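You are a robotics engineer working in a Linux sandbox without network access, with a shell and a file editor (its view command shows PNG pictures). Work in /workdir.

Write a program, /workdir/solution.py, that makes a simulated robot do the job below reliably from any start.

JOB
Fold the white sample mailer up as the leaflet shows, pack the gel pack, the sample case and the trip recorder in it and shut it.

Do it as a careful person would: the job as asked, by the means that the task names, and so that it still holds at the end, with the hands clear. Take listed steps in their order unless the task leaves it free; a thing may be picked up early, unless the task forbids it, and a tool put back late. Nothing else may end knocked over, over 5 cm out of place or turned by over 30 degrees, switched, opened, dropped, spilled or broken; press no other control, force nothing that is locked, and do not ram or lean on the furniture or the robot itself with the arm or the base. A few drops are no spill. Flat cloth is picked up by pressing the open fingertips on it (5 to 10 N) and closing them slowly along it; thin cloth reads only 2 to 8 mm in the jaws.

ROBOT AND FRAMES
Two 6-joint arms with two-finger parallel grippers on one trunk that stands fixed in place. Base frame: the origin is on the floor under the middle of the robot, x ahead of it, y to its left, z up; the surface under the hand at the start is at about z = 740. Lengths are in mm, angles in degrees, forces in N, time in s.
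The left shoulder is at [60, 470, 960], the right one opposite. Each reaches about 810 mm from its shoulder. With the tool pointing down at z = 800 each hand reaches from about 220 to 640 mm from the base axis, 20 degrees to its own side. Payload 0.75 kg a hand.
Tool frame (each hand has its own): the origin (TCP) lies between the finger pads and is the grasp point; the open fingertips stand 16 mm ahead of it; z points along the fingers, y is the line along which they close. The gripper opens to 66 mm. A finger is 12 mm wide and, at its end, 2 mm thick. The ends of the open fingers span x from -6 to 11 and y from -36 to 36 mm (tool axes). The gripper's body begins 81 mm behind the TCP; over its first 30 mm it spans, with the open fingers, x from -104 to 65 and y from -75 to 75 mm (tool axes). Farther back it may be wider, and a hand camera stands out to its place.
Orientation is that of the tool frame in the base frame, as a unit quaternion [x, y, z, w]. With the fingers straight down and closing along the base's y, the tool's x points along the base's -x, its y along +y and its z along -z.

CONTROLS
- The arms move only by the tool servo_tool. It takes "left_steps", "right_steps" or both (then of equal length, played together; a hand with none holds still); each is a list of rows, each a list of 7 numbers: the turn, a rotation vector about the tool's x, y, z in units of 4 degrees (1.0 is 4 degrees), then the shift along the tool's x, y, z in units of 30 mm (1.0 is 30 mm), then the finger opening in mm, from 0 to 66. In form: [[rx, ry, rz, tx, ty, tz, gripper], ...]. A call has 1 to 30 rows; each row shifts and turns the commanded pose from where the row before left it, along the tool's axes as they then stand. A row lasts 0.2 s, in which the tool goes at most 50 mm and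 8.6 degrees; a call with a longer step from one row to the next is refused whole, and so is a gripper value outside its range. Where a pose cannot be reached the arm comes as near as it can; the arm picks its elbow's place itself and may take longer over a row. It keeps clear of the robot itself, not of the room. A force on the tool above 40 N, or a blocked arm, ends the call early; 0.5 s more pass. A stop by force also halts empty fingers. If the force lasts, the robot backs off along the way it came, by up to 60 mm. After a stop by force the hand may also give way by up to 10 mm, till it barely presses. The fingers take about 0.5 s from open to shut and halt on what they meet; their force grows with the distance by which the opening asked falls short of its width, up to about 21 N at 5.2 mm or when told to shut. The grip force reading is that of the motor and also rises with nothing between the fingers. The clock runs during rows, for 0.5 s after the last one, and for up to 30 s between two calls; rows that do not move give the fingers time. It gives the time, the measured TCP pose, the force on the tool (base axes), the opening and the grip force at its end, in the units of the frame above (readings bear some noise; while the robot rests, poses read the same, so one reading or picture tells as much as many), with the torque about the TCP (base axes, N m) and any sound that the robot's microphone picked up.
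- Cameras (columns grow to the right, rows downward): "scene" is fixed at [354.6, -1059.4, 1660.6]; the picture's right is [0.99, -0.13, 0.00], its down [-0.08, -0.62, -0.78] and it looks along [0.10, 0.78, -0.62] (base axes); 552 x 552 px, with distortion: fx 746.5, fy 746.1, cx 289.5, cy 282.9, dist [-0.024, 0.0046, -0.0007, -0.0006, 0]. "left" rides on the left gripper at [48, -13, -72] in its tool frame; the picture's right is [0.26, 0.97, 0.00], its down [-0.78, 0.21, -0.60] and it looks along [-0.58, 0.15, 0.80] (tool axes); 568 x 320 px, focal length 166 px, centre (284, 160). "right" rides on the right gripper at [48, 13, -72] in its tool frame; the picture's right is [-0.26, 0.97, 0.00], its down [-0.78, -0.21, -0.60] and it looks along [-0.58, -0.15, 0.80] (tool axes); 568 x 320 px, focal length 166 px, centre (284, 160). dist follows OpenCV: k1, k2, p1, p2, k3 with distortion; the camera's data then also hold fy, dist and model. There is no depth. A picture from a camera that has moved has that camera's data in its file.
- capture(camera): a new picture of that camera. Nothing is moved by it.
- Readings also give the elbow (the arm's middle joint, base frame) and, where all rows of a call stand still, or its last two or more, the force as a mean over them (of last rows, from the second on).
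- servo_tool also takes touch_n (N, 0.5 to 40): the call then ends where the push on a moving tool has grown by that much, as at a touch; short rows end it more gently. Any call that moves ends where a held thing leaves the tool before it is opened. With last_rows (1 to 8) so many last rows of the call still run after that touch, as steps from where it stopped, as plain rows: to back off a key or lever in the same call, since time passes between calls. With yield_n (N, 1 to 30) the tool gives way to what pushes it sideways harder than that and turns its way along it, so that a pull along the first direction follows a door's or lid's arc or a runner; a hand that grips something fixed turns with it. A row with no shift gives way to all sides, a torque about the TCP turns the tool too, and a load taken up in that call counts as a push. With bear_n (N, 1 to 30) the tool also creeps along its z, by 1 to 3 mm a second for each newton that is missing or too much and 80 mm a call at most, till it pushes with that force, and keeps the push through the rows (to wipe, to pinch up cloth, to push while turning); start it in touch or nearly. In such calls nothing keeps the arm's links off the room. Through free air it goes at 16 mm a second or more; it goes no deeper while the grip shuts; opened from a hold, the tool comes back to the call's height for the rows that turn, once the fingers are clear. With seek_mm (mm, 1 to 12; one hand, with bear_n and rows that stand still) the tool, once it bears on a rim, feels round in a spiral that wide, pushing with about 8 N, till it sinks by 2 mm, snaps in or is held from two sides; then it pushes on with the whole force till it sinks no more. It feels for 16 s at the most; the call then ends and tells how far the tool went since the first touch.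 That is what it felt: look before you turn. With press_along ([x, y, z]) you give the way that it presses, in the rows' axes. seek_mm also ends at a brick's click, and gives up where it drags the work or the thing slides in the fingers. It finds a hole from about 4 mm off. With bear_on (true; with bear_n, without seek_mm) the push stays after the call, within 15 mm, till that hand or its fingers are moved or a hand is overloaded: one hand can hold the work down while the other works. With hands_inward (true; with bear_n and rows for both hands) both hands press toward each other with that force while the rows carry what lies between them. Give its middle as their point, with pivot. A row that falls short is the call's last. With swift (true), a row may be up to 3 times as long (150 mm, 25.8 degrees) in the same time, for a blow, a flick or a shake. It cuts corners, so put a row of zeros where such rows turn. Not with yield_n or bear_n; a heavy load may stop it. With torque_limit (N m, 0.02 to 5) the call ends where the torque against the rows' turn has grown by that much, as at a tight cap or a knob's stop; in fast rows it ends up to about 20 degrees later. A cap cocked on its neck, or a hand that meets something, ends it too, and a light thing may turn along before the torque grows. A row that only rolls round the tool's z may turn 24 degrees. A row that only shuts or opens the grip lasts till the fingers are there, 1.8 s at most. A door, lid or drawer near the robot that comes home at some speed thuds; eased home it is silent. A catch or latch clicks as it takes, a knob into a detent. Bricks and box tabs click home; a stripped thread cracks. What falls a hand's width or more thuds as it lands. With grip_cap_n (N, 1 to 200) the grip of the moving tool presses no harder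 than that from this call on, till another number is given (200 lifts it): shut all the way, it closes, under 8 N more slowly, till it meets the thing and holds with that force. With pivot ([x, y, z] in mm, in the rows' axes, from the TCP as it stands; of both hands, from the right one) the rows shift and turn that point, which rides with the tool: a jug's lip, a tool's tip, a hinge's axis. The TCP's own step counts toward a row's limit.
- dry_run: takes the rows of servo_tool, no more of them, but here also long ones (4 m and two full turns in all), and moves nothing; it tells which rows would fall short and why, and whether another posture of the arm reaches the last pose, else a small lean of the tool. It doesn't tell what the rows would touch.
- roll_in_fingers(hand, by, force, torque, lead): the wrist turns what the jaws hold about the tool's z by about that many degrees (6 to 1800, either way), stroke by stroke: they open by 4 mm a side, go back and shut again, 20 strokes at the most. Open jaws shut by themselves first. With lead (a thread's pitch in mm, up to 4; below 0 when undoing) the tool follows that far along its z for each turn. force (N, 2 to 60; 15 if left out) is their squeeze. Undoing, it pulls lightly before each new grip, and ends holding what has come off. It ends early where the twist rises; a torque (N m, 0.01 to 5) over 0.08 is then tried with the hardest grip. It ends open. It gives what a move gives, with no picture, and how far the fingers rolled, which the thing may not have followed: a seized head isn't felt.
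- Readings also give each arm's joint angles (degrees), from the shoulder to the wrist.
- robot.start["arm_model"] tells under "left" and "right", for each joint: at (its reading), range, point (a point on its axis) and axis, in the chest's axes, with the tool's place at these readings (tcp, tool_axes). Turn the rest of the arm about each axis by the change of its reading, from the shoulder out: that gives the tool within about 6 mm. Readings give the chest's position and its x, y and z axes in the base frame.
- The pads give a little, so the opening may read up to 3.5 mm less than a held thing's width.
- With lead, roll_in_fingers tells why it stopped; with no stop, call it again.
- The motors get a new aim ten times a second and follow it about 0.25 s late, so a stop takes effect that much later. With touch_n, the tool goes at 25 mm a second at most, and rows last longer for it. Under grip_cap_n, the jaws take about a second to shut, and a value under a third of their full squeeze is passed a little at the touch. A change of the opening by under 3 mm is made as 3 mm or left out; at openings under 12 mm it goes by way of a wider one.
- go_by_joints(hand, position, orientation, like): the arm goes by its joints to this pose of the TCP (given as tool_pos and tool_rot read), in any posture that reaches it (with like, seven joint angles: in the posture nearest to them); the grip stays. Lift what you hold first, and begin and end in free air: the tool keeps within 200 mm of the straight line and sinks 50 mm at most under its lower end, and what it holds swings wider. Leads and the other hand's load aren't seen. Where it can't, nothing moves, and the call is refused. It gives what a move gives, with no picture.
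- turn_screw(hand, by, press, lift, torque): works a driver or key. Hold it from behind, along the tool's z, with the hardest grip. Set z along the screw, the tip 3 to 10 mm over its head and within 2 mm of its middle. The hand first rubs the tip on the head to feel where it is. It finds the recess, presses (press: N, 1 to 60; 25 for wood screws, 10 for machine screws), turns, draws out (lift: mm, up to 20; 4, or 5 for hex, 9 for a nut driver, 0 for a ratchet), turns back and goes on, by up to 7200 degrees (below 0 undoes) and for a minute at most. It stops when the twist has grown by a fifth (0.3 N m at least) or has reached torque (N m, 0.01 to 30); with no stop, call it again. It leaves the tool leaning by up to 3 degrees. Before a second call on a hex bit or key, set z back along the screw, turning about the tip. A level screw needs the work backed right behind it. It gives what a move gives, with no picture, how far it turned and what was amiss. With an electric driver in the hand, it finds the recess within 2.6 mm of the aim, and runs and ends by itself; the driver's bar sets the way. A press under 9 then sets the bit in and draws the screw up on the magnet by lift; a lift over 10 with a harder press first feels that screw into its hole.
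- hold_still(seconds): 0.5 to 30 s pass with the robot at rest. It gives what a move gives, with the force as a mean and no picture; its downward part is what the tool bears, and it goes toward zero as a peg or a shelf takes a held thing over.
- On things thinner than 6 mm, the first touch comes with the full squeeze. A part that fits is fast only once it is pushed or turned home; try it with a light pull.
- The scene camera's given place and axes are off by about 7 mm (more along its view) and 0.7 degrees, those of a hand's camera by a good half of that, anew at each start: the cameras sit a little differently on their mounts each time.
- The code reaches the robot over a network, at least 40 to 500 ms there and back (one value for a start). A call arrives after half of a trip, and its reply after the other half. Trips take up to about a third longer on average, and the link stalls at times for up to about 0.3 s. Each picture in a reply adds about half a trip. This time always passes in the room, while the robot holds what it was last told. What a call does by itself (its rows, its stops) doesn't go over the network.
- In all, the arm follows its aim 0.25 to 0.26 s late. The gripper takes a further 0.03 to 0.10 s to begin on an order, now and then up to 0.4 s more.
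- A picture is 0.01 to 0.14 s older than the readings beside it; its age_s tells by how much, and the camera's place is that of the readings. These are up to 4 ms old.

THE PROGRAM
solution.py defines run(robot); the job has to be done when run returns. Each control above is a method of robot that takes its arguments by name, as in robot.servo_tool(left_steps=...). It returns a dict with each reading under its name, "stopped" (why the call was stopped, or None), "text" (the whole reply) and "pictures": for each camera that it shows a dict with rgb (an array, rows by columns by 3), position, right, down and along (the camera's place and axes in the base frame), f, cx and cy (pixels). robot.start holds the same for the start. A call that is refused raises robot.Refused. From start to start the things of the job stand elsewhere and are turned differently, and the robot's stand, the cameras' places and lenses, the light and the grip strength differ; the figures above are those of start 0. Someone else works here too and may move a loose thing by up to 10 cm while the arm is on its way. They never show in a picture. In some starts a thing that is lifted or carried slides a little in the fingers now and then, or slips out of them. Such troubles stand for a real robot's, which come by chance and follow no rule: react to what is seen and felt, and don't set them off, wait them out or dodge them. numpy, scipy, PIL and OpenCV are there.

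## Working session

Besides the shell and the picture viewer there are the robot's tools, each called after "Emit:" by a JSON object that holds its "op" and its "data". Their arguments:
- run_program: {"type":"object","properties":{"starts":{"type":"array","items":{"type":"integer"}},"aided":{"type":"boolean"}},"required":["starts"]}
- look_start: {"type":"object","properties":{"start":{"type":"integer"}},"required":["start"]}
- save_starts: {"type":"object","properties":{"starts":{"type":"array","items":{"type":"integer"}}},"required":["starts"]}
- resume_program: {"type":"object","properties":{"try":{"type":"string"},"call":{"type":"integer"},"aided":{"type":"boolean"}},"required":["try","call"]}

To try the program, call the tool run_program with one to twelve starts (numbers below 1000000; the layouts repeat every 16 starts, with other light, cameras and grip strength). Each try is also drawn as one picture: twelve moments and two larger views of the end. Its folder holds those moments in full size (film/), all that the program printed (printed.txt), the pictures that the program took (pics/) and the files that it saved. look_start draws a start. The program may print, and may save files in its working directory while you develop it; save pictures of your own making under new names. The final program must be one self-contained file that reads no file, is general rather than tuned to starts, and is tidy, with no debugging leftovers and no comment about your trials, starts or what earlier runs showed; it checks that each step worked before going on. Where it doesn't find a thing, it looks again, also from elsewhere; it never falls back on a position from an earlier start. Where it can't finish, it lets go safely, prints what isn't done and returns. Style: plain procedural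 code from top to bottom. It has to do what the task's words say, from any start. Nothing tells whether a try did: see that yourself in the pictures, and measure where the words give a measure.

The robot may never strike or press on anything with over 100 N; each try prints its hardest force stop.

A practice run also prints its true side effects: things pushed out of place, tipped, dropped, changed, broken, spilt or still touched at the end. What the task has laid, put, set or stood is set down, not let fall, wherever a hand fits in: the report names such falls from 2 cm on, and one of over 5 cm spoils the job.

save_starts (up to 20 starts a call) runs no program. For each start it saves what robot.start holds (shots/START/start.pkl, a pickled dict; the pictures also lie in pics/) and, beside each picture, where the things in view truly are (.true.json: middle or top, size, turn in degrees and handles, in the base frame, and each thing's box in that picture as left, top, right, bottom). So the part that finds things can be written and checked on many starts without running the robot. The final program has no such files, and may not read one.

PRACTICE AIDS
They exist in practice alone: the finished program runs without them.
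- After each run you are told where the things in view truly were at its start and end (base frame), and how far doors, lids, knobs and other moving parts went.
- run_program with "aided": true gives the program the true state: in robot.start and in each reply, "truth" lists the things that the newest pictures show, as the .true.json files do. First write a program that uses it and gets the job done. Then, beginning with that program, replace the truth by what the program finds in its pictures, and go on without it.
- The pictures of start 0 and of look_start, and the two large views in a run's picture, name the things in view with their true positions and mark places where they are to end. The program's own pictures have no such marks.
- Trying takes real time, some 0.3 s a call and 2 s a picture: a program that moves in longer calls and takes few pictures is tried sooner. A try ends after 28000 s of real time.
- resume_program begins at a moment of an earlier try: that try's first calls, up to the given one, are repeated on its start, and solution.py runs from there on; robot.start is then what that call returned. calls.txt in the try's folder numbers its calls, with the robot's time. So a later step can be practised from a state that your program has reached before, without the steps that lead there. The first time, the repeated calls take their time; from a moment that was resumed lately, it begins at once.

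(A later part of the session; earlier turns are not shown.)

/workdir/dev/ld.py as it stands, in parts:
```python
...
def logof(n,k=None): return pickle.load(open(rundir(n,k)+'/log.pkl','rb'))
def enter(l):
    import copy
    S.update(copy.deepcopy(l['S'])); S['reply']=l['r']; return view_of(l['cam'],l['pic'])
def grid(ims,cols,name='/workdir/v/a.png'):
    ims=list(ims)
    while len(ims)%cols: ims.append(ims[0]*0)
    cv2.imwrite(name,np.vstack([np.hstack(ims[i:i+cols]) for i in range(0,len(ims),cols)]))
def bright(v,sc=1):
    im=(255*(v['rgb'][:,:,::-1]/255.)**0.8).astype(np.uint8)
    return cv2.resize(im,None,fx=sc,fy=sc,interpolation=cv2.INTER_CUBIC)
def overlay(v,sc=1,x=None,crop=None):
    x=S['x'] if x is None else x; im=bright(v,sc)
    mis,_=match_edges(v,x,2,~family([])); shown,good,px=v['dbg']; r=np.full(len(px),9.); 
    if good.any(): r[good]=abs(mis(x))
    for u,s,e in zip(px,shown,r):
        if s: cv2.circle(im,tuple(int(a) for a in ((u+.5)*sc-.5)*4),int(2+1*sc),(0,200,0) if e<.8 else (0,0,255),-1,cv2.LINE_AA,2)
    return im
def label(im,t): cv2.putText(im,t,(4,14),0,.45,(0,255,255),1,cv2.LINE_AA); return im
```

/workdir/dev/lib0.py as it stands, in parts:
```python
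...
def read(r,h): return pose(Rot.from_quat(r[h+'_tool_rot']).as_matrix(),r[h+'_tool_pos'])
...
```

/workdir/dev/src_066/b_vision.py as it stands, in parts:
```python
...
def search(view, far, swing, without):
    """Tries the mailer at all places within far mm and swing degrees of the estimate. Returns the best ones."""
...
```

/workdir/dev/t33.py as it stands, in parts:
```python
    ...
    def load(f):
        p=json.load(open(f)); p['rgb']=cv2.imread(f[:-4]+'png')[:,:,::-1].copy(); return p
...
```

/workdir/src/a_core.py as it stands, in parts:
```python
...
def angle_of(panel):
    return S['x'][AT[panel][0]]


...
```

Emit:
{"op": "run_program", "data": {"starts": [100,97,102,98,103,110,116,104], "aided": true}}

```text
start 100: the program ran to its end; ended at 1225 s after 480 calls; force stops 0; side effects: none; picture: runs/070_start100/film.png
truly, at the start (base frame, mm): white sample mailer middle [412.0, 45.0, 741.0], turned -176.0 degrees; gel pack middle [509.0, 309.0, 751.0], turned -161.0 degrees; white sample mailer inside top [413.0, 44.0, 743.0], turned -176.0 degrees; sample case middle [687.0, -293.0, 752.0], turned 123.0 degrees; trip recorder middle [435.0, -330.0, 749.0], turned 149.0 degrees; white sample mailer right front ear middle [295.0, 118.0, 741.0], turned to -0.0 degrees (shut 90.0, open 0.0); white sample mailer front wall middle [407.0, 124.0, 741.0], turned to -0.0 degrees (shut 90.0, open 0.0); white sample mailer wall top middle [406.0, 148.0, 741.0], turned to -0.0 degrees (shut 90.0, open 0.0); white sample mailer inner wall middle [404.0, 173.0, 741.0], turned to 0.0 degrees (shut 90.0, open 0.0); white sample mailer right side middle [300.0, 38.0, 741.0], turned to 0.0 degrees (shut 90.0, open 0.0);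 white sample mailer right back ear middle [305.0, -39.0, 741.0], turned to 0.0 degrees (shut 90.0, open 0.0); white sample mailer right lid wing middle [320.0, -115.0, 741.0], turned to 0.0 degrees (shut 90.0, open 0.0); white sample mailer back wall middle [418.0, -33.0, 741.0], turned to -0.0 degrees (shut 90.0, open 0.0); white sample mailer left front ear middle [520.0, 133.0, 741.0], turned to -0.0 degrees (shut 90.0, open 0.0); white sample mailer lid flap middle [427.0, -174.0, 741.0], turned to 0.0 degrees (shut 90.0, open 0.0); white sample mailer lid middle [422.0, -105.0, 741.0], turned to -0.0 degrees (shut 90.0, open 0.0)
truly, at the end (base frame, mm): white sample mailer middle [424.0, -52.0, 741.0], turned -1.0 degrees; gel pack middle [374.0, -45.0, 754.0], turned -1.0 degrees; white sample mailer inside top [424.0, -50.0, 743.0], turned -1.0 degrees; sample case middle [423.0, -50.0, 755.0], turned -3.0 degrees; trip recorder middle [478.0, -49.0, 752.0], turned -1.0 degrees; white sample mailer wall top middle [423.0, -106.0, 785.0], turned to 86.7 degrees (shut 90.0, open 0.0); white sample mailer left front ear middle [358.0, -104.0, 763.0], turned to 89.5 degrees (shut 90.0, open 0.0); white sample mailer front wall middle [423.0, -109.0, 763.0], turned to 89.3 degrees (shut 90.0, open 0.0); white sample mailer inner wall middle [423.0, -102.0, 764.0], turned to 92.4 degrees (shut 90.0, open 0.0); white sample mailer left side middle [332.0, -50.0, 763.0], turned to 89.8 degrees (shut 90.0, open 0.0); white sample mailer lid middle [424.0, -45.0, 782.0], turned to 95.8 degrees (shut 90.0, open 0.0); white sample mailer left back ear middle [358.0, 3.0, 763.0], turned to 89.3 degrees (shut 90.0, open 0.0); white sample mailer right lid wing middle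 [510.0, -49.0, 766.0], turned to 95.6 degrees (shut 90.0, open 0.0); white sample mailer right side middle [516.0, -54.0, 763.0], turned to 89.8 degrees (shut 90.0, open 0.0); white sample mailer back wall middle [425.0, 5.0, 763.0], turned to 87.3 degrees (shut 90.0, open 0.0); white sample mailer right back ear middle [492.0, 0.0, 763.0], turned to 89.3 degrees (shut 90.0, open 0.0)
truly, parts that move: white sample mailer right front ear turns from 90 (shut) to 0 (open) degrees: -0 at the start, -27.9 to 147.3 on the way, 89.5 at the end; white sample mailer front wall turns from 90 (shut) to 0 (open) degrees: -0 at the start, -0.1 to 91.9 on the way, 89.3 at the end; white sample mailer wall top turns from 90 (shut) to 0 (open) degrees: -0 at the start, -0.1 to 98.2 on the way, 86.7 at the end; white sample mailer inner wall turns from 90 (shut) to 0 (open) degrees: 0 at the start, 0 to 110.9 on the way, 92.4 at the end; white sample mailer right side turns from 90 (shut) to 0 (open) degrees: 0 at the start, 0 to 146.5 on the way, 89.8 at the end; white sample mailer right back ear turns from 90 (shut) to 0 (open) degrees: 0 at the start, -27.9 to 146.3 on the way, 89.3 at the end; white sample mailer right lid wing turns from 90 (shut) to 0 (open) degrees: 0 at the start, 0 to 164.2 on the way, 95.6 at the end; white sample mailer back wall turns from 90 (shut) to 0 (open) degrees: -0 at the start, -0.7 to 90.7 on the way, 87.3 at the end
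349 HEARD 'click, click' squeeze_inner_wall<roll_front<attempt
The mailer is folded, packed and shut.
cal:19 clear:77 laid:103 sides:162 ears:222 wings:275 flap:307 front:328 down:342 rolled:362 open:387 gel:408 sample:429 trip:449 shut:480

start 97: the program ran to its end; ended at 1277 s after 477 calls; force stops 0; side effects: none; picture: runs/070_start97/film.png
truly, at the start (base frame, mm): white sample mailer middle [312.0, -12.0, 741.0], turned -83.0 degrees; gel pack middle [385.0, 304.0, 751.0], turned 99.0 degrees; white sample mailer inside top [313.0, -11.0, 743.0], turned -83.0 degrees; sample case middle [434.0, -217.0, 752.0], turned 81.0 degrees; trip recorder middle [324.0, -229.0, 749.0], turned -121.0 degrees; white sample mailer left back ear middle [375.0, 110.0, 741.0], turned to 0.0 degrees (shut 90.0, open 0.0); white sample mailer left side middle [298.0, 101.0, 741.0], turned to 0.0 degrees (shut 90.0, open 0.0); white sample mailer right back ear middle [402.0, -114.0, 741.0], turned to 0.0 degrees (shut 90.0, open 0.0); white sample mailer right side middle [326.0, -124.0, 741.0], turned to 0.0 degrees (shut 90.0, open 0.0); white sample mailer back wall middle [389.0, -2.0, 741.0], turned to -0.0 degrees (shut 90.0, open 0.0); white sample mailer left lid wing middle [452.0, 109.0, 741.0], turned to 0.0 degrees (shut 90.0, open 0.0); white sample mailer right lid wing middle [477.0, -95.0, 741.0], turned to 0.0 degrees (shut 90.0, open 0.0); white sample mailer left front ear middle [218.0, 91.0, 741.0], turned to -0.0 degrees (shut 90.0, open 0.0); white sample mailer lid middle [462.0, 7.0, 741.0], turned to -0.0 degrees (shut 90.0, open 0.0); white sample mailer front wall middle [234.0, -21.0, 741.0], turned to -0.0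 degrees (shut 90.0, open 0.0); white sample mailer right front ear middle [246.0, -134.0, 741.0], turned to -0.0 degrees (shut 90.0, open 0.0)
truly, at the end (base frame, mm): white sample mailer middle [426.0, -53.0, 741.0], turned -2.0 degrees; gel pack middle [374.0, -45.0, 754.0], turned -2.0 degrees; white sample mailer inside top [426.0, -52.0, 743.0], turned -2.0 degrees; sample case middle [420.0, -47.0, 755.0], turned -2.0 degrees; trip recorder middle [474.0, -49.0, 752.0], turned -3.0 degrees; white sample mailer wall top middle [424.0, -107.0, 785.0], turned to 88.0 degrees (shut 90.0, open 0.0); white sample mailer front wall middle [424.0, -110.0, 763.0], turned to 89.3 degrees (shut 90.0, open 0.0); white sample mailer inner wall middle [424.0, -103.0, 764.0], turned to 91.0 degrees (shut 90.0, open 0.0); white sample mailer left side middle [334.0, -50.0, 763.0], turned to 89.8 degrees (shut 90.0, open 0.0); white sample mailer lid middle [426.0, -46.0, 782.0], turned to 95.4 degrees (shut 90.0, open 0.0); white sample mailer right lid wing middle [511.0, -50.0, 767.0], turned to 95.7 degrees (shut 90.0, open 0.0); white sample mailer left back ear middle [360.0, 2.0, 763.0], turned to 89.3 degrees (shut 90.0, open 0.0); white sample mailer right side middle [517.0, -56.0, 763.0], turned to 89.8 degrees (shut 90.0, open 0.0); white sample mailer back wall middle [427.0, 4.0, 763.0], turned to 87.3 degrees (shut 90.0, open 0.0); white sample mailer right back ear middle [494.0, -2.0, 763.0], turned to 89.3 degrees (shut 90.0, open 0.0)
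truly, parts that move: white sample mailer left back ear turns from 90 (shut) to 0 (open) degrees: 0 at the start, -27.7 to 146.5 on the way, 89.3 at the end; white sample mailer left side turns from 90 (shut) to 0 (open) degrees: 0 at the start, 0 to 146 on the way, 89.8 at the end; white sample mailer right back ear turns from 90 (shut) to 0 (open) degrees: 0 at the start, -27.9 to 145.7 on the way, 89.3 at the end; white sample mailer right side turns from 90 (shut) to 0 (open) degrees: 0 at the start, 0 to 146.2 on the way, 89.8 at the end; white sample mailer back wall turns from 90 (shut) to 0 (open) degrees: -0 at the start, -1.1 to 90.7 on the way, 87.3 at the end; white sample mailer left lid wing turns from 90 (shut) to 0 (open) degrees: 0 at the start, 0 to 166.1 on the way, 96.7 at the end; white sample mailer right lid wing turns from 90 (shut) to 0 (open) degrees: 0 at the start, 0 to 164.3 on the way, 95.7 at the end; white sample mailer left front ear turns from 90 (shut) to 0 (open) degrees: -0 at the start, -27.7 to 146.4 on the way, 89.5 at the end
346 HEARD 'click, click' squeeze_inner_wall<roll_front<attempt
The mailer is folded, packed and shut.
cal:19 clear:74 laid:92 sides:144 ears:204 wings:265 flap:304 front:325 down:339 rolled:359 open:384 gel:405 sample:426 trip:446 shut:477

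start 102: the program ran to its end; ended at 1543 s after 522 calls; force stops 0; side effects: none; picture: runs/070_start102/film.png
truly, at the start (base frame, mm): white sample mailer middle [419.0, 45.0, 741.0], turned -156.0 degrees; gel pack middle [404.0, 300.0, 751.0], turned 131.0 degrees; white sample mailer inside top [419.0, 44.0, 743.0], turned -156.0 degrees; sample case middle [384.0, -262.0, 752.0], turned -138.0 degrees; trip recorder middle [487.0, -329.0, 749.0], turned -108.0 degrees; white sample mailer wall top middle [378.0, 140.0, 741.0], turned to -0.0 degrees (shut 90.0, open 0.0); white sample mailer front wall middle [388.0, 117.0, 741.0], turned to -0.0 degrees (shut 90.0, open 0.0); white sample mailer inner wall middle [368.0, 162.0, 741.0], turned to 0.0 degrees (shut 90.0, open 0.0); white sample mailer right front ear middle [283.0, 74.0, 741.0], turned to -0.0 degrees (shut 90.0, open 0.0); white sample mailer right side middle [315.0, 0.0, 741.0], turned to 0.0 degrees (shut 90.0, open 0.0); white sample mailer right lid wing middle [386.0, -137.0, 741.0], turned to 0.0 degrees (shut 90.0, open 0.0); white sample mailer right back ear middle [346.0, -71.0, 741.0], turned to 0.0 degrees (shut 90.0, open 0.0); white sample mailer left front ear middle [490.0, 164.0, 741.0], turned to -0.0 degrees (shut 90.0, open 0.0); white sample mailer back wall middle [450.0, -27.0, 741.0], turned to -0.0 degrees (shut 90.0, open 0.0); white sample mailer left side middle [523.0, 90.0, 741.0], turned to 0.0 degrees (shut 90.0, open 0.0); white sample mailer lid middle [479.0, -93.0, 741.0], turned to -0.0 degrees (shut 90.0, open 0.0)
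truly, at the end (base frame, mm): white sample mailer middle [416.0, -56.0, 741.0], turned -1.0 degrees; gel pack middle [360.0, -48.0, 754.0], turned -3.0 degrees; white sample mailer inside top [416.0, -54.0, 743.0], turned -1.0 degrees; sample case middle [408.0, -51.0, 755.0], turned -4.0 degrees; trip recorder middle [465.0, -52.0, 752.0], turned 178.0 degrees; white sample mailer wall top middle [414.0, -109.0, 785.0], turned to 90.3 degrees (shut 90.0, open 0.0); white sample mailer front wall middle [414.0, -113.0, 763.0], turned to 89.3 degrees (shut 90.0, open 0.0); white sample mailer inner wall middle [415.0, -106.0, 763.0], turned to 88.7 degrees (shut 90.0, open 0.0); white sample mailer left side middle [324.0, -54.0, 763.0], turned to 89.8 degrees (shut 90.0, open 0.0); white sample mailer left lid wing middle [330.0, -48.0, 766.0], turned to 95.5 degrees (shut 90.0, open 0.0); white sample mailer lid middle [416.0, -49.0, 782.0], turned to 95.9 degrees (shut 90.0, open 0.0); white sample mailer right side middle [507.0, -58.0, 763.0], turned to 89.8 degrees (shut 90.0, open 0.0); white sample mailer right lid wing middle [502.0, -53.0, 766.0], turned to 94.4 degrees (shut 90.0, open 0.0); white sample mailer left back ear middle [350.0, -1.0, 763.0], turned to 89.3 degrees (shut 90.0, open 0.0); white sample mailer back wall middle [417.0, 2.0, 763.0], turned to 87.3 degrees (shut 90.0, open 0.0); white sample mailer right back ear middle [484.0, -4.0, 763.0], turned to 89.3 degrees (shut 90.0, open 0.0)
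truly, parts that move: white sample mailer wall top turns from 90 (shut) to 0 (open) degrees: -0 at the start, -0.1 to 98.2 on the way, 90.3 at the end; white sample mailer front wall turns from 90 (shut) to 0 (open) degrees: -0 at the start, -0.1 to 91.8 on the way, 89.3 at the end; white sample mailer inner wall turns from 90 (shut) to 0 (open) degrees: 0 at the start, 0 to 111.8 on the way, 88.7 at the end; white sample mailer right front ear turns from 90 (shut) to 0 (open) degrees: -0 at the start, -27.9 to 147 on the way, 89.5 at the end; white sample mailer right side turns from 90 (shut) to 0 (open) degrees: 0 at the start, 0 to 146.5 on the way, 89.8 at the end; white sample mailer right lid wing turns from 90 (shut) to 0 (open) degrees: 0 at the start, 0 to 161.7 on the way, 94.4 at the end; white sample mailer right back ear turns from 90 (shut) to 0 (open) degrees: 0 at the start, -27.9 to 146.6 on the way, 89.3 at the end; white sample mailer left front ear turns from 90 (shut) to 0 (open) degrees: -0 at the start, -27.9 to 145.6 on the way, 89.5 at the end
378 HEARD 'click, click' squeeze_inner_wall<roll_front<attempt
448 STOP stopped in row 5 (right hand): the held thing left the tool; the commanded pose is now the pick<pack<attempt
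The mailer is folded, packed and shut.
cal:19 clear:76 laid:102 sides:169 ears:229 wings:296 flap:334 front:357 down:371 rolled:391 open:416 gel:438 sample:471 trip:491 shut:522

start 98: the program ran to its end; ended at 1300 s after 491 calls; force stops 0; side effects: none; picture: runs/070_start98/film.png
truly, at the start (base frame, mm): white sample mailer middle [400.0, -3.0, 741.0], turned 147.0 degrees; gel pack middle [484.0, 297.0, 751.0], turned -129.0 degrees; white sample mailer inside top [399.0, -5.0, 743.0], turned 147.0 degrees; sample case middle [455.0, -279.0, 752.0], turned 175.0 degrees; trip recorder middle [326.0, -295.0, 749.0], turned 158.0 degrees; white sample mailer left lid wing middle [402.0, -188.0, 741.0], turned to 0.0 degrees (shut 90.0, open 0.0); white sample mailer left back ear middle [452.0, -130.0, 741.0], turned to 0.0 degrees (shut 90.0, open 0.0); white sample mailer lid flap middle [280.0, -188.0, 741.0], turned to 0.0 degrees (shut 90.0, open 0.0); white sample mailer lid middle [318.0, -130.0, 741.0], turned to -0.0 degrees (shut 90.0, open 0.0); white sample mailer back wall middle [357.0, -69.0, 741.0], turned to -0.0 degrees (shut 90.0, open 0.0); white sample mailer right side middle [305.0, 58.0, 741.0], turned to 0.0 degrees (shut 90.0, open 0.0); white sample mailer left side middle [495.0, -65.0, 741.0], turned to 0.0 degrees (shut 90.0, open 0.0); white sample mailer right front ear middle [349.0, 125.0, 741.0], turned to -0.0 degrees (shut 90.0, open 0.0); white sample mailer right back ear middle [263.0, -7.0, 741.0], turned to 0.0 degrees (shut 90.0, open 0.0); white sample mailer right lid wing middle [230.0, -77.0, 741.0], turned to 0.0 degrees (shut 90.0, open 0.0); white sample mailer front wall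 middle [442.0, 62.0, 741.0], turned to -0.0 degrees (shut 90.0, open 0.0)
truly, at the end (base frame, mm): white sample mailer middle [434.0, -52.0, 741.0], turned -1.0 degrees; gel pack middle [384.0, -45.0, 754.0], turned 0.0 degrees; white sample mailer inside top [434.0, -51.0, 743.0], turned -1.0 degrees; sample case middle [430.0, -49.0, 755.0], turned -2.0 degrees; trip recorder middle [485.0, -46.0, 752.0], turned -2.0 degrees; white sample mailer left front ear middle [369.0, -105.0, 763.0], turned to 89.5 degrees (shut 90.0, open 0.0); white sample mailer wall top middle [433.0, -106.0, 785.0], turned to 88.9 degrees (shut 90.0, open 0.0); white sample mailer front wall middle [433.0, -109.0, 763.0], turned to 89.3 degrees (shut 90.0, open 0.0); white sample mailer inner wall middle [433.0, -102.0, 764.0], turned to 90.2 degrees (shut 90.0, open 0.0); white sample mailer lid flap middle [434.0, -98.0, 761.0], turned to 83.7 degrees (shut 90.0, open 0.0); white sample mailer left side middle [343.0, -51.0, 763.0], turned to 89.8 degrees (shut 90.0, open 0.0); white sample mailer left lid wing middle [348.0, -46.0, 766.0], turned to 94.1 degrees (shut 90.0, open 0.0); white sample mailer lid middle [434.0, -46.0, 781.0], turned to 95.9 degrees (shut 90.0, open 0.0); white sample mailer left back ear middle [368.0, 2.0, 763.0], turned to 89.4 degrees (shut 90.0, open 0.0); white sample mailer right lid wing middle [520.0, -48.0, 766.0], turned to 93.3 degrees (shut 90.0, open 0.0); white sample mailer right side middle [526.0, -54.0, 763.0], turned to 89.8 degrees (shut 90.0, open 0.0)
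truly, parts that move: white sample mailer left lid wing turns from 90 (shut) to 0 (open) degrees: 0 at the start, 0 to 161.7 on the way, 94.1 at the end; white sample mailer left back ear turns from 90 (shut) to 0 (open) degrees: 0 at the start, -23.2 to 146.4 on the way, 89.4 at the end; white sample mailer lid flap turns from 90 (shut) to 0 (open) degrees: 0 at the start, 0 to 106.1 on the way, 83.7 at the end; white sample mailer lid turns from 90 (shut) to 0 (open) degrees: -0 at the start, -0.1 to 95.9 on the way, 95.9 at the end; white sample mailer back wall turns from 90 (shut) to 0 (open) degrees: -0 at the start, -1.2 to 90.7 on the way, 87.8 at the end; white sample mailer right side turns from 90 (shut) to 0 (open) degrees: 0 at the start, -0.1 to 145.6 on the way, 89.8 at the end; white sample mailer left side turns from 90 (shut) to 0 (open) degrees: 0 at the start, 0 to 144.4 on the way, 89.8 at the end; white sample mailer right front ear turns from 90 (shut) to 0 (open) degrees: -0 at the start, -26.6 to 145.9 on the way, 89.5 at the end
361 HEARD 'click, click' squeeze_inner_wall<roll_front<attempt
The mailer is folded, packed and shut.
cal:19 clear:74 laid:116 sides:161 ears:221 wings:280 flap:318 front:339 down:353 rolled:373 open:398 gel:419 sample:440 trip:460 shut:491

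start 103: the program ran to its end; ended at 738 s after 255 calls; force stops 1, the hardest at 40 N; side effects: none; picture: runs/070_start103/film.png
truly, at the start (base frame, mm): white sample mailer middle [462.0, -33.0, 741.0], turned 80.0 degrees; gel pack middle [458.0, 300.0, 751.0], turned -63.0 degrees; white sample mailer inside top [461.0, -33.0, 743.0], turned 80.0 degrees; sample case middle [432.0, -278.0, 752.0], turned -121.0 degrees; trip recorder middle [518.0, -373.0, 749.0], turned -42.0 degrees; white sample mailer right lid wing middle [328.0, 94.0, 741.0], turned to 0.0 degrees (shut 90.0, open 0.0); white sample mailer right back ear middle [405.0, 92.0, 741.0], turned to 0.0 degrees (shut 90.0, open 0.0); white sample mailer lid middle [313.0, -7.0, 741.0], turned to -0.0 degrees (shut 90.0, open 0.0); white sample mailer back wall middle [385.0, -20.0, 741.0], turned to -0.0 degrees (shut 90.0, open 0.0); white sample mailer lid flap middle [246.0, 4.0, 741.0], turned to -0.0 degrees (shut 90.0, open 0.0); white sample mailer right side middle [482.0, 79.0, 741.0], turned to 0.0 degrees (shut 90.0, open 0.0); white sample mailer left lid wing middle [294.0, -108.0, 741.0], turned to 0.0 degrees (shut 90.0, open 0.0); white sample mailer left back ear middle [367.0, -131.0, 741.0], turned to 0.0 degrees (shut 90.0, open 0.0); white sample mailer right front ear middle [561.0, 65.0, 741.0], turned to -0.0 degrees (shut 90.0, open 0.0); white sample mailer left side middle [443.0, -144.0, 741.0], turned to 0.0 degrees (shut 90.0, open 0.0); white sample mailer front wall middle [540.0, -46.0, 741.0], turned to -0.0 degrees (shut 90.0, open 0.0)
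truly, at the end (base frame, mm): white sample mailer middle [395.0, -10.0, 742.0], turned -89.0 degrees; gel pack middle [478.0, 444.0, 751.0], turned 0.0 degrees; white sample mailer inside top [397.0, -10.0, 743.0], turned -89.0 degrees; sample case middle [381.0, -444.0, 752.0], turned 179.0 degrees; trip recorder middle [481.0, -444.0, 749.0], turned 1.0 degrees; white sample mailer right side middle [397.0, -103.0, 763.0], turned to 86.4 degrees (shut 90.0, open 0.0); white sample mailer right front ear middle [342.0, -78.0, 765.0], turned to 86.4 degrees (shut 90.0, open 0.0); white sample mailer left side middle [393.0, 81.0, 763.0], turned to 90.7 degrees (shut 90.0, open 0.0); white sample mailer right back ear middle [474.0, -107.0, 763.0], turned to -12.3 degrees (shut 90.0, open 0.0); white sample mailer left back ear middle [467.0, 94.0, 763.0], turned to -29.1 degrees (shut 90.0, open 0.0); white sample mailer left front ear middle [337.0, 53.0, 763.0], turned to 82.1 degrees (shut 90.0, open 0.0); white sample mailer right lid wing middle [551.0, -109.0, 742.0], turned to 0.3 degrees (shut 90.0, open 0.0); white sample mailer front wall middle [317.0, -12.0, 741.0], turned to -0.0 degrees (shut 90.0, open 0.0); white sample mailer wall top middle [292.0, -13.0, 742.0], turned to 0.5 degrees (shut 90.0, open 0.0); white sample mailer left lid wing middle [546.0, 95.0, 742.0], turned to 0.4 degrees (shut 90.0, open 0.0); white sample mailer inner wall middle [267.0, -13.0, 742.0], turned to 0.0 degrees (shut 90.0, open 0.0)
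truly, parts that move: white sample mailer right lid wing turns from 90 (shut) to 0 (open) degrees: 0 at the start, -0.2 to 0.3 on the way, 0.3 at the end; white sample mailer right back ear turns from 90 (shut) to 0 (open) degrees: 0 at the start, -27.6 to 0.3 on the way, -12.3 at the end; white sample mailer lid turns from 90 (shut) to 0 (open) degrees: -0 at the start, -0.1 to 1.2 on the way, 0 at the end; white sample mailer back wall turns from 90 (shut) to 0 (open) degrees: -0 at the start, -1.7 to 0.2 on the way, -0 at the end; white sample mailer lid flap turns from 90 (shut) to 0 (open) degrees: -0 at the start, -0 to 0.1 on the way, 0.1 at the end; white sample mailer right side turns from 90 (shut) to 0 (open) degrees: 0 at the start, 0 to 145.9 on the way, 86.4 at the end; white sample mailer left lid wing turns from 90 (shut) to 0 (open) degrees: 0 at the start, 0 to 0.4 on the way, 0.4 at the end; white sample mailer left back ear turns from 90 (shut) to 0 (open) degrees: 0 at the start, -53.4 to 0.4 on the way, -29.1 at the end
82 STOP stopped in row 18 (left hand): the force on the tool passed its limit at 40 N (the reading slide_stroke<lay_blank<attempt
Trouble: the left hand does not reach [489.  65. 780.].
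Trouble: the left hand does not reach [487.  62. 780.].
Trouble: the left hand does not reach [484.  59. 780.].
Given up because the left hand does not reach [484.  59. 780.]. Not done: fold the mailer, pack the gel pack, pack the sample case, pack the trip recorder, shut the mailer.
cal:19 clear:76 laid:110 sides:187

start 110: the program ran to its end; ended at 1353 s after 523 calls; force stops 0; side effects: none; picture: runs/070_start110/film.png
truly, at the start (base frame, mm): white sample mailer middle [475.0, -53.0, 741.0], turned 122.0 degrees; gel pack middle [673.0, 328.0, 751.0], turned 135.0 degrees; white sample mailer inside top [473.0, -54.0, 743.0], turned 122.0 degrees; sample case middle [417.0, -357.0, 752.0], turned -85.0 degrees; trip recorder middle [660.0, -179.0, 749.0], turned -41.0 degrees; white sample mailer left lid wing middle [400.0, -222.0, 741.0], turned to 0.0 degrees (shut 90.0, open 0.0); white sample mailer lid middle [347.0, -134.0, 741.0], turned to -0.0 degrees (shut 90.0, open 0.0); white sample mailer lid flap middle [289.0, -171.0, 741.0], turned to 0.0 degrees (shut 90.0, open 0.0); white sample mailer right side middle [414.0, 42.0, 741.0], turned to 0.0 degrees (shut 90.0, open 0.0); white sample mailer right back ear middle [349.0, 1.0, 741.0], turned to 0.0 degrees (shut 90.0, open 0.0); white sample mailer left back ear middle [469.0, -190.0, 741.0], turned to 0.0 degrees (shut 90.0, open 0.0); white sample mailer back wall middle [408.0, -95.0, 741.0], turned to -0.0 degrees (shut 90.0, open 0.0); white sample mailer right front ear middle [482.0, 85.0, 741.0], turned to -0.0 degrees (shut 90.0, open 0.0); white sample mailer right lid wing middle [290.0, -49.0, 741.0], turned to 0.0 degrees (shut 90.0, open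 0.0); white sample mailer left side middle [535.0, -149.0, 741.0], turned to 0.0 degrees (shut 90.0, open 0.0); white sample mailer front wall middle [541.0, -11.0, 741.0], turned to -0.0 degrees (shut 90.0, open 0.0)
truly, at the end (base frame, mm): white sample mailer middle [433.0, -46.0, 741.0], turned 1.0 degrees; gel pack middle [382.0, -40.0, 754.0], turned 1.0 degrees; white sample mailer inside top [433.0, -45.0, 743.0], turned 1.0 degrees; sample case middle [433.0, -41.0, 755.0], turned 178.0 degrees; trip recorder middle [484.0, -39.0, 752.0], turned 176.0 degrees; white sample mailer wall top middle [433.0, -100.0, 784.0], turned to 91.0 degrees (shut 90.0, open 0.0); white sample mailer front wall middle [434.0, -103.0, 763.0], turned to 89.3 degrees (shut 90.0, open 0.0); white sample mailer inner wall middle [433.0, -96.0, 763.0], turned to 88.1 degrees (shut 90.0, open 0.0); white sample mailer left side middle [341.0, -48.0, 763.0], turned to 89.8 degrees (shut 90.0, open 0.0); white sample mailer lid middle [433.0, -39.0, 781.0], turned to 96.0 degrees (shut 90.0, open 0.0); white sample mailer left back ear middle [365.0, 6.0, 763.0], turned to 89.4 degrees (shut 90.0, open 0.0); white sample mailer back wall middle [432.0, 11.0, 763.0], turned to 87.6 degrees (shut 90.0, open 0.0); white sample mailer right side middle [524.0, -45.0, 763.0], turned to 89.8 degrees (shut 90.0, open 0.0); white sample mailer right back ear middle [499.0, 8.0, 763.0], turned to 89.4 degrees (shut 90.0, open 0.0)
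truly, parts that move: white sample mailer left lid wing turns from 90 (shut) to 0 (open) degrees: 0 at the start, 0 to 160.8 on the way, 92.9 at the end; white sample mailer lid turns from 90 (shut) to 0 (open) degrees: -0 at the start, -1.1 to 96 on the way, 96 at the end; white sample mailer lid flap turns from 90 (shut) to 0 (open) degrees: 0 at the start, 0 to 103.8 on the way, 83.5 at the end; white sample mailer right side turns from 90 (shut) to 0 (open) degrees: 0 at the start, -0.2 to 147.8 on the way, 89.8 at the end; white sample mailer right back ear turns from 90 (shut) to 0 (open) degrees: 0 at the start, -33.3 to 145.5 on the way, 89.4 at the end; white sample mailer left back ear turns from 90 (shut) to 0 (open) degrees: 0 at the start, -28.2 to 145.3 on the way, 89.4 at the end; white sample mailer back wall turns from 90 (shut) to 0 (open) degrees: -0 at the start, -0.6 to 90.7 on the way, 87.6 at the end; white sample mailer right front ear turns from 90 (shut) to 0 (open) degrees: -0 at the start, -33.3 to 146.5 on the way, 89.5 at the end
392 HEARD 'click, click' squeeze_inner_wall<roll_front<attempt
The mailer is folded, packed and shut.
cal:19 clear:82 laid:132 sides:191 ears:251 wings:312 flap:350 front:371 down:385 rolled:405 open:430 gel:451 sample:472 trip:492 shut:523

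start 116: the program ran to its end; ended at 1415 s after 502 calls; force stops 0; side effects: none; picture: runs/070_start116/film.png
truly, at the start (base frame, mm): white sample mailer middle [412.0, 45.0, 741.0], turned -176.0 degrees; gel pack middle [509.0, 309.0, 751.0], turned -161.0 degrees; white sample mailer inside top [413.0, 44.0, 743.0], turned -176.0 degrees; sample case middle [687.0, -293.0, 752.0], turned 123.0 degrees; trip recorder middle [435.0, -330.0, 749.0], turned 149.0 degrees; white sample mailer lid flap middle [427.0, -174.0, 741.0], turned to 0.0 degrees (shut 90.0, open 0.0); white sample mailer right lid wing middle [320.0, -115.0, 741.0], turned to 0.0 degrees (shut 90.0, open 0.0); white sample mailer lid middle [422.0, -105.0, 741.0], turned to -0.0 degrees (shut 90.0, open 0.0); white sample mailer right back ear middle [305.0, -39.0, 741.0], turned to 0.0 degrees (shut 90.0, open 0.0); white sample mailer back wall middle [418.0, -33.0, 741.0], turned to -0.0 degrees (shut 90.0, open 0.0); white sample mailer left lid wing middle [525.0, -101.0, 741.0], turned to 0.0 degrees (shut 90.0, open 0.0); white sample mailer right front ear middle [295.0, 118.0, 741.0], turned to -0.0 degrees (shut 90.0, open 0.0); white sample mailer wall top middle [406.0, 148.0, 741.0], turned to -0.0 degrees (shut 90.0, open 0.0); white sample mailer front wall middle [407.0, 124.0, 741.0], turned to -0.0 degrees (shut 90.0, open 0.0); white sample mailer inner wall middle [404.0, 173.0, 741.0], turned to 0.0 degrees (shut 90.0, open 0.0); white sample mailer right side middle [300.0, 38.0, 741.0], turned to 0.0 degrees (shut 90.0, open 0.0)
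truly, at the end (base frame, mm): white sample mailer middle [429.0, -57.0, 741.0], turned 0.0 degrees; gel pack middle [370.0, -51.0, 754.0], turned 0.0 degrees; white sample mailer inside top [429.0, -55.0, 743.0], turned 0.0 degrees; sample case middle [425.0, -54.0, 755.0], turned 5.0 degrees; trip recorder middle [479.0, -50.0, 752.0], turned -2.0 degrees; white sample mailer wall top middle [428.0, -110.0, 785.0], turned to 88.8 degrees (shut 90.0, open 0.0); white sample mailer front wall middle [428.0, -113.0, 763.0], turned to 89.3 degrees (shut 90.0, open 0.0); white sample mailer inner wall middle [428.0, -106.0, 764.0], turned to 90.3 degrees (shut 90.0, open 0.0); white sample mailer left side middle [337.0, -56.0, 763.0], turned to 89.8 degrees (shut 90.0, open 0.0); white sample mailer lid middle [429.0, -50.0, 782.0], turned to 95.9 degrees (shut 90.0, open 0.0); white sample mailer left back ear middle [362.0, -3.0, 763.0], turned to 89.3 degrees (shut 90.0, open 0.0); white sample mailer right lid wing middle [514.0, -52.0, 766.0], turned to 95.2 degrees (shut 90.0, open 0.0); white sample mailer right side middle [520.0, -57.0, 763.0], turned to 89.8 degrees (shut 90.0, open 0.0); white sample mailer back wall middle [429.0, 1.0, 763.0], turned to 87.3 degrees (shut 90.0, open 0.0); white sample mailer right back ear middle [496.0, -4.0, 763.0], turned to 89.3 degrees (shut 90.0, open 0.0)
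truly, parts that move: white sample mailer lid flap turns from 90 (shut) to 0 (open) degrees: 0 at the start, 0 to 100.9 on the way, 83.6 at the end; white sample mailer right lid wing turns from 90 (shut) to 0 (open) degrees: 0 at the start, 0 to 162.8 on the way, 95.2 at the end; white sample mailer lid turns from 90 (shut) to 0 (open) degrees: -0 at the start, -0.1 to 95.9 on the way, 95.9 at the end; white sample mailer right back ear turns from 90 (shut) to 0 (open) degrees: 0 at the start, -28.2 to 146.4 on the way, 89.3 at the end; white sample mailer back wall turns from 90 (shut) to 0 (open) degrees: -0 at the start, -0.8 to 90.7 on the way, 87.3 at the end; white sample mailer left lid wing turns from 90 (shut) to 0 (open) degrees: 0 at the start, 0 to 163.1 on the way, 95.4 at the end; white sample mailer right front ear turns from 90 (shut) to 0 (open) degrees: -0 at the start, -28.3 to 145.8 on the way, 89.5 at the end; white sample mailer wall top turns from 90 (shut) to 0 (open) degrees: -0 at the start, -0.1 to 98.1 on the way, 88.8 at the end
359 HEARD 'click, click' squeeze_inner_wall<roll_front<attempt
448 STOP stopped in row 5 (right hand): the held thing left the tool; the commanded pose is now the pick<pack<attempt
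The mailer is folded, packed and shut.
cal:19 clear:81 laid:107 sides:165 ears:225 wings:285 flap:317 front:338 down:352 rolled:372 open:397 gel:418 sample:439 trip:471 shut:502

start 104: the program ran to its end; ended at 1443 s after 508 calls; force stops 0; side effects: none; picture: runs/070_start104/film.png
truly, at the start (base frame, mm): white sample mailer middle [425.0, -4.0, 741.0], turned -177.0 degrees; gel pack middle [634.0, 300.0, 751.0], turned -144.0 degrees; white sample mailer inside top [425.0, -6.0, 743.0], turned -177.0 degrees; sample case middle [555.0, -348.0, 752.0], turned 13.0 degrees; trip recorder middle [647.0, -151.0, 749.0], turned -116.0 degrees; white sample mailer right front ear middle [308.0, 71.0, 741.0], turned to -0.0 degrees (shut 90.0, open 0.0); white sample mailer inner wall middle [419.0, 123.0, 741.0], turned to 0.0 degrees (shut 90.0, open 0.0); white sample mailer wall top middle [420.0, 99.0, 741.0], turned to -0.0 degrees (shut 90.0, open 0.0); white sample mailer front wall middle [421.0, 74.0, 741.0], turned to -0.0 degrees (shut 90.0, open 0.0); white sample mailer right side middle [312.0, -10.0, 741.0], turned to 0.0 degrees (shut 90.0, open 0.0); white sample mailer right lid wing middle [329.0, -163.0, 741.0], turned to 0.0 degrees (shut 90.0, open 0.0); white sample mailer right back ear middle [315.0, -87.0, 741.0], turned to 0.0 degrees (shut 90.0, open 0.0); white sample mailer left front ear middle [534.0, 81.0, 741.0], turned to -0.0 degrees (shut 90.0, open 0.0); white sample mailer lid middle [432.0, -155.0, 741.0], turned to -0.0 degrees (shut 90.0, open 0.0); white sample mailer back wall middle [428.0, -83.0, 741.0], turned to -0.0 degrees (shut 90.0, open 0.0); white sample mailer lid flap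 middle [435.0, -224.0, 741.0], turned to 0.0 degrees (shut 90.0, open 0.0)
truly, at the end (base frame, mm): white sample mailer middle [413.0, -52.0, 741.0], turned -2.0 degrees; gel pack middle [363.0, -43.0, 754.0], turned 177.0 degrees; white sample mailer inside top [413.0, -50.0, 743.0], turned -2.0 degrees; sample case middle [408.0, -49.0, 755.0], turned 178.0 degrees; trip recorder middle [467.0, -45.0, 752.0], turned 178.0 degrees; white sample mailer wall top middle [411.0, -106.0, 785.0], turned to 88.6 degrees (shut 90.0, open 0.0); white sample mailer front wall middle [410.0, -109.0, 763.0], turned to 89.3 degrees (shut 90.0, open 0.0); white sample mailer inner wall middle [411.0, -102.0, 764.0], turned to 90.5 degrees (shut 90.0, open 0.0); white sample mailer left side middle [321.0, -48.0, 763.0], turned to 89.8 degrees (shut 90.0, open 0.0); white sample mailer lid middle [413.0, -45.0, 781.0], turned to 96.0 degrees (shut 90.0, open 0.0); white sample mailer right side middle [504.0, -56.0, 763.0], turned to 89.8 degrees (shut 90.0, open 0.0); white sample mailer right lid wing middle [499.0, -50.0, 766.0], turned to 92.1 degrees (shut 90.0, open 0.0); white sample mailer left back ear middle [348.0, 4.0, 763.0], turned to 89.3 degrees (shut 90.0, open 0.0); white sample mailer back wall middle [415.0, 5.0, 763.0], turned to 87.3 degrees (shut 90.0, open 0.0); white sample mailer right back ear middle [482.0, -1.0, 763.0], turned to 89.3 degrees (shut 90.0, open 0.0)
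truly, parts that move: white sample mailer right front ear turns from 90 (shut) to 0 (open) degrees: -0 at the start, -28 to 146.4 on the way, 89.5 at the end; white sample mailer inner wall turns from 90 (shut) to 0 (open) degrees: 0 at the start, 0 to 110 on the way, 90.5 at the end; white sample mailer wall top turns from 90 (shut) to 0 (open) degrees: -0 at the start, -0 to 98.5 on the way, 88.6 at the end; white sample mailer front wall turns from 90 (shut) to 0 (open) degrees: -0 at the start, -0.1 to 92 on the way, 89.3 at the end; white sample mailer right side turns from 90 (shut) to 0 (open) degrees: 0 at the start, 0 to 146.6 on the way, 89.8 at the end; white sample mailer right lid wing turns from 90 (shut) to 0 (open) degrees: 0 at the start, 0 to 158.5 on the way, 92.1 at the end; white sample mailer right back ear turns from 90 (shut) to 0 (open) degrees: 0 at the start, -28 to 146 on the way, 89.3 at the end; white sample mailer left front ear turns from 90 (shut) to 0 (open) degrees: -0 at the start, -33.9 to 146.1 on the way, 89.5 at the end
377 HEARD 'click, click' squeeze_inner_wall<roll_front<attempt
The mailer is folded, packed and shut.
cal:19 clear:79 laid:105 sides:163 ears:223 wings:290 flap:335 front:356 down:370 rolled:390 open:415 gel:436 sample:457 trip:477 shut:508
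```

```bash
cd /workdir; awk '/MARK laid/,0' runs/070_start103/dbg.txt | grep -v "arc\|more\| lift \| push " | cut -c1-200 | head -120
```

```text
MARK laid 110 t=296
113 hold r w 33.4 0.8 3.9 | at 34.6 1.0 2.3 | F 1 -1 18 g23.1 | 398 0 -89 t0 
115 survey l err -0.4 0.0 -0.6 
122 survey l left side left front ear left back ear err -1.3 0.1 -0.3 feL 5/0
129 survey l left side left front ear left back ear err -1.1 0.3 -0.4 feL 3/0
136 held l w -28.8 0.0 18.3 | at -30.4 1.3 19.4 | F 7 4 12 g0.0 | 398 -1 -89 t0 beL=-30.1 sL=147.1 feL=-30.2
137 off l w -123.5 4.0 84.0 | at -123.1 4.3 82.2 | F 0 0 -3 g0.0 | 398 -1 -89 t0 beL=-13.6 sL=86.6 feL=-13.5
139 survey l left side left front ear left back ear err -1.7 0.1 -0.2 beL -5/-13 sL 53/86
144 held l w -28.8 0.0 18.3 | at -33.1 4.1 18.9 | F 9 8 10 g0.0 | 399 -1 -89 t0 beL=-43.0 sL=150.1 feL=-43.1
145 off l w -123.5 4.0 84.0 | at -123.1 5.3 83.6 | F 1 2 -2 g0.0 | 399 -1 -89 t0 beL=-20.8 sL=89.3 feL=-20.8
147 survey l left side left front ear left back ear err -1.8 0.4 -0.2 beL -7/-20 sL 53/89
152 held l w -28.8 0.0 18.3 | at -33.3 4.4 18.1 | F 8 7 8 g0.0 | 399 0 -89 t0 beL=-50.9 sL=152.2 feL=-50.9
153 off l w -123.5 4.0 84.0 | at -123.4 4.3 82.9 | F 0 1 -2 g0.0 | 399 0 -89 t0 beL=-26.3 sL=90.7 feL=-26.3
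155 survey l left side left front ear left back ear err -1.1 -0.0 -0.3 beL -14/-26 sL 57/90 feL -19/-26
160 held l w -28.8 0.0 18.3 | at -33.3 5.1 18.0 | F 8 7 8 g0.0 | 399 0 -90 t0 beL=-53.4 sL=152.9 feL=-53.4
161 off l w -123.5 4.0 84.0 | at -123.3 4.9 83.6 | F 1 3 -2 g0.1 | 399 0 -90 t0 beL=-28.6 sL=91.2 feL=-28.5
163 survey l left side left front ear left back ear err -1.1 0.1 -0.2 feL -25/-28
167 hold l w -33.4 0.8 3.9 | at -34.9 -1.3 3.0 | F -8 -6 22 g23.1 | 399 0 -90 t0 sL=87.4
169 survey r err 1.7 0.2 -0.1 sL 91/87 feL -25/-28
176 survey r right side right front ear right back ear err 2.6 0.4 -0.1 feR 3/0 sL 91/87 feL -25/-28
183 held r w -28.8 -0.0 18.3 | at -30.1 -1.3 20.1 | F 7 -6 10 g0.0 | 400 0 -90 t0 beR=-27.6 feR=-27.6
184 off r w 123.5 4.0 84.0 | at 123.0 4.6 82.4 | F -1 2 -2 g0.0 | 400 0 -90 t0 beR=-12.4 sR=86.0 feR=-12.4
186 survey r right side right front ear right back ear err 2.2 0.2 -0.4 sR 89/86 sL 91/87 feL -25/-28
MARK sides 187 t=530
190 hold r w 63.7 141.1 4.0 | at 63.4 140.5 1.8 | F 2 -2 17 g23.3 | 401 0 -90 t0 
192 survey l left front ear err -1.1 0.4 -0.1 sR 89/86 sL 91/87
196 gripped 2.1 l w -112.5 -91.8 24.9 | at -111.2 -90.7 25.0 | F -1 -1 0 g29.0 | 401 0 -90 t0 back=-1.3
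198 ear l w -66.4 -16.7 24.0 | at -64.0 -16.5 25.5 | F -4 -3 0 g28.6 | 401 0 -90 t0 sL=91.6 front=1.0 feL=146.8
200 off l w -46.4 -59.4 73.6 | at -49.1 -58.6 69.6 | F 0 0 -3 g0.0 | 401 0 -90 t0 feL=82.2
202 survey l left front ear err -0.2 0.3 -0.1 sR 89/86
206 hold l w -63.7 141.1 4.0 | at -65.4 141.5 2.9 | F -4 -5 21 g23.0 | 401 0 -90 t0 
208 survey r right front ear err 2.7 -0.0 -0.2 sR 88/86
211 gripped 1.8 r w 101.1 -96.4 24.3 | at 100.4 -96.1 24.9 | F -2 2 0 g28.9 | 401 0 -90 t0 lid=1.2 sR=87.9
213 ear r w 67.3 -16.7 25.0 | at 66.2 -16.3 25.6 | F 0 0 0 g28.9 | 401 0 -90 t0 lid=0.2 back=-0.2 sR=89.0 feR=146.3
215 off r w 49.4 -59.4 75.4 | at 50.5 -59.2 70.9 | F -3 2 -2 g0.1 | 401 0 -90 t0 sR=86.4 feR=82.2
217 survey r right front ear err 2.2 -0.1 -0.3 
221 hold r w 70.3 -79.3 3.7 | at 72.3 -80.1 2.2 | F 3 -1 19 g20.0 | 401 0 -90 t0 front=0.0
223 survey l left back ear err 0.1 0.9 -0.2 
226 gripped 1.8 l w -109.1 87.0 24.9 | at -108.2 87.5 21.7 | F 9 11 0 g28.8 | 401 0 -90 t0 
TROUBLE the left hand does not reach [489.  65. 780.]
233 hold r w 70.3 -79.3 3.7 | at 72.1 -79.4 2.2 | F 2 -1 19 g22.4 | 399 -4 -89 t0 feR=85.0
235 survey l left back ear err 0.2 1.1 -0.5 
238 gripped 1.8 l w -109.3 86.9 24.8 | at -108.9 87.0 24.3 | F 0 -2 0 g28.6 | 399 -4 -89 t0 
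TROUBLE the left hand does not reach [487.  62. 780.]
245 hold r w 70.3 -79.2 3.7 | at 72.5 -78.8 2.1 | F 5 -2 20 g22.7 | 397 -7 -89 t0 feR=86.3
247 survey l left back ear err -0.3 1.0 -0.3 
250 gripped 1.8 l w -109.4 86.9 24.8 | at -108.4 87.0 22.4 | F 1 1 0 g29.0 | 397 -7 -89 t0 
TROUBLE the left hand does not reach [484.  59. 780.]
```

```bash
cd /workdir; python3 - <<'E'
import pickle
s=pickle.load(open('shots/0/start.pkl','rb')); print(s['arm_model']['left']['range'])
E
grep -hE "survey . (left|right) side" runs/070_*/dbg.txt runs/066_*/dbg.txt | grep -E "s[LR] [0-9]+/[0-9]+" | python3 -c "
import sys,re
for l in sys.stdin:
    s='sL' if 'left side' in l else 'sR'
    m=re.search(s+r' (-?\d+)/(-?\d+)',l)
    if m and abs(int(m[1])-int(m[2]))>5: print(l.strip())
"; for f in runs/070_*/dbg.txt runs/066_*/dbg.txt; do python3 - $f <<'E'
import sys,re
f=sys.argv[1]
for l in open(f):
    if ' survey ' in l:
        bad=[m for m in re.findall(r'(\w+) (-?\d+)/(-?\d+)',l) if abs(int(m[1])-int(m[2]))>12]
        if bad: print(f[5:18],l.split(' err')[0],bad)
E
done | head -70
```

```text
[[-175.0, 175.0], [-104.0, 70.0], [0.0, 0.0], [2.0, 178.0], [-175.0, 175.0], [-105.0, 126.0], [-175.0, 175.0]]
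139 survey l left side left front ear left back ear err -1.7 0.1 -0.2 beL -5/-13 sL 53/86
147 survey l left side left front ear left back ear err -1.8 0.4 -0.2 beL -7/-20 sL 53/89
155 survey l left side left front ear left back ear err -1.1 -0.0 -0.3 beL -14/-26 sL 57/90 feL -19/-26
133 survey l left side left front ear left back ear err 0.3 -5.3 -0.3 beL -5/-12 sL 54/86
070_start103/ 139 survey l left side left front ear left back ear [('sL', '53', '86')]
070_start103/ 147 survey l left side left front ear left back ear [('beL', '-7', '-20'), ('sL', '53', '89')]
070_start103/ 155 survey l left side left front ear left back ear [('sL', '57', '90')]
070_start104/ 326 survey l flap [('flap', '17', '33')]
066_start11/d 133 survey l left side left front ear left back ear [('sL', '54', '86')]
066_start15/d 317 survey l flap [('flap', '32', '53')]
066_start22/d 533 survey r [('flap', '54', '36')]
066_start22/d 535 survey r [('flap', '52', '36')]
066_start22/d 543 survey r [('flap', '52', '36')]
```

```bash
cd /workdir; cat > dev/t34.py <<'E'
exec(open('dev/ld.py').read())
ims=[]
for l in logof(70,103):
    if l['n'] in (139,147,163,186):
        v=enter(l); ok=_locate(v,None,l['panels'],0.6); p=l['panels'][0]; a,s=v['scan'][p]
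        print(l['n'],ok,p,angle_of(p),l['angles']['sL'],dict(zip(a[12::2].astype(int).tolist(),s[12::2].round(1).tolist())))
        ims+= [bright(v,1),label(overlay(v,1),str(l['n']))]
grid(ims,2)
E
python3 dev/t34.py
```

```text
139 True left side 53.37636665690482 86.6 {30: -1.7999999523162842, 35: -1.7999999523162842, 40: -1.0, 45: -0.800000011920929, 50: 0.8999999761581421, 55: 3.799999952316284, 60: 0.699999988079071, 65: -0.30000001192092896, 70: -1.2999999523162842, 75: -1.0, 80: -2.0999999046325684, 85: -1.7999999523162842, 90: 4.199999809265137, 95: -1.899999976158142, 100: -1.600000023841858, 105: -1.600000023841858, 110: -1.7000000476837158, 115: -1.7000000476837158}
147 True left side 53.64604459084617 89.2 {30: -1.899999976158142, 35: -1.7000000476837158, 40: -1.2999999523162842, 45: 0.10000000149011612, 50: -0.800000011920929, 55: 4.400000095367432, 60: -0.30000001192092896, 65: -0.699999988079071, 70: -1.2000000476837158, 75: -1.0, 80: -1.7999999523162842, 85: -2.0999999046325684, 90: 4.199999809265137, 95: -2.0999999046325684, 100: -1.7000000476837158, 105: -1.600000023841858, 110: -1.600000023841858, 115: -1.7000000476837158}
163 True left side 91.24225651856305 91.2 {30: -1.7999999523162842, 35: -1.7999999523162842, 40: -1.2000000476837158, 45: -0.6000000238418579, 50: 0.0, 55: 4.300000190734863, 60: 3.9000000953674316, 65: -1.2999999523162842, 70: -1.0, 75: -1.0, 80: -1.600000023841858, 85: -2.0999999046325684, 90: 1.5, 95: 1.5, 100: -1.7999999523162842, 105: -1.7000000476837158, 110: -1.7000000476837158, 115: -1.7000000476837158}
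186 True right side 89.00913061229262 87.4 {30: -1.7999999523162842, 35: -1.7999999523162842, 40: -1.399999976158142, 45: -0.8999999761581421, 50: 0.699999988079071, 55: 1.7000000476837158, 60: 0.800000011920929, 65: -0.4000000059604645, 70: -0.8999999761581421, 75: -1.100000023841858, 80: 0.4000000059604645, 85: 2.4000000953674316, 90: 1.399999976158142, 95: -1.5, 100: -1.7000000476837158, 105: -1.600000023841858, 110: -1.5, 115: -1.7999999523162842}
```

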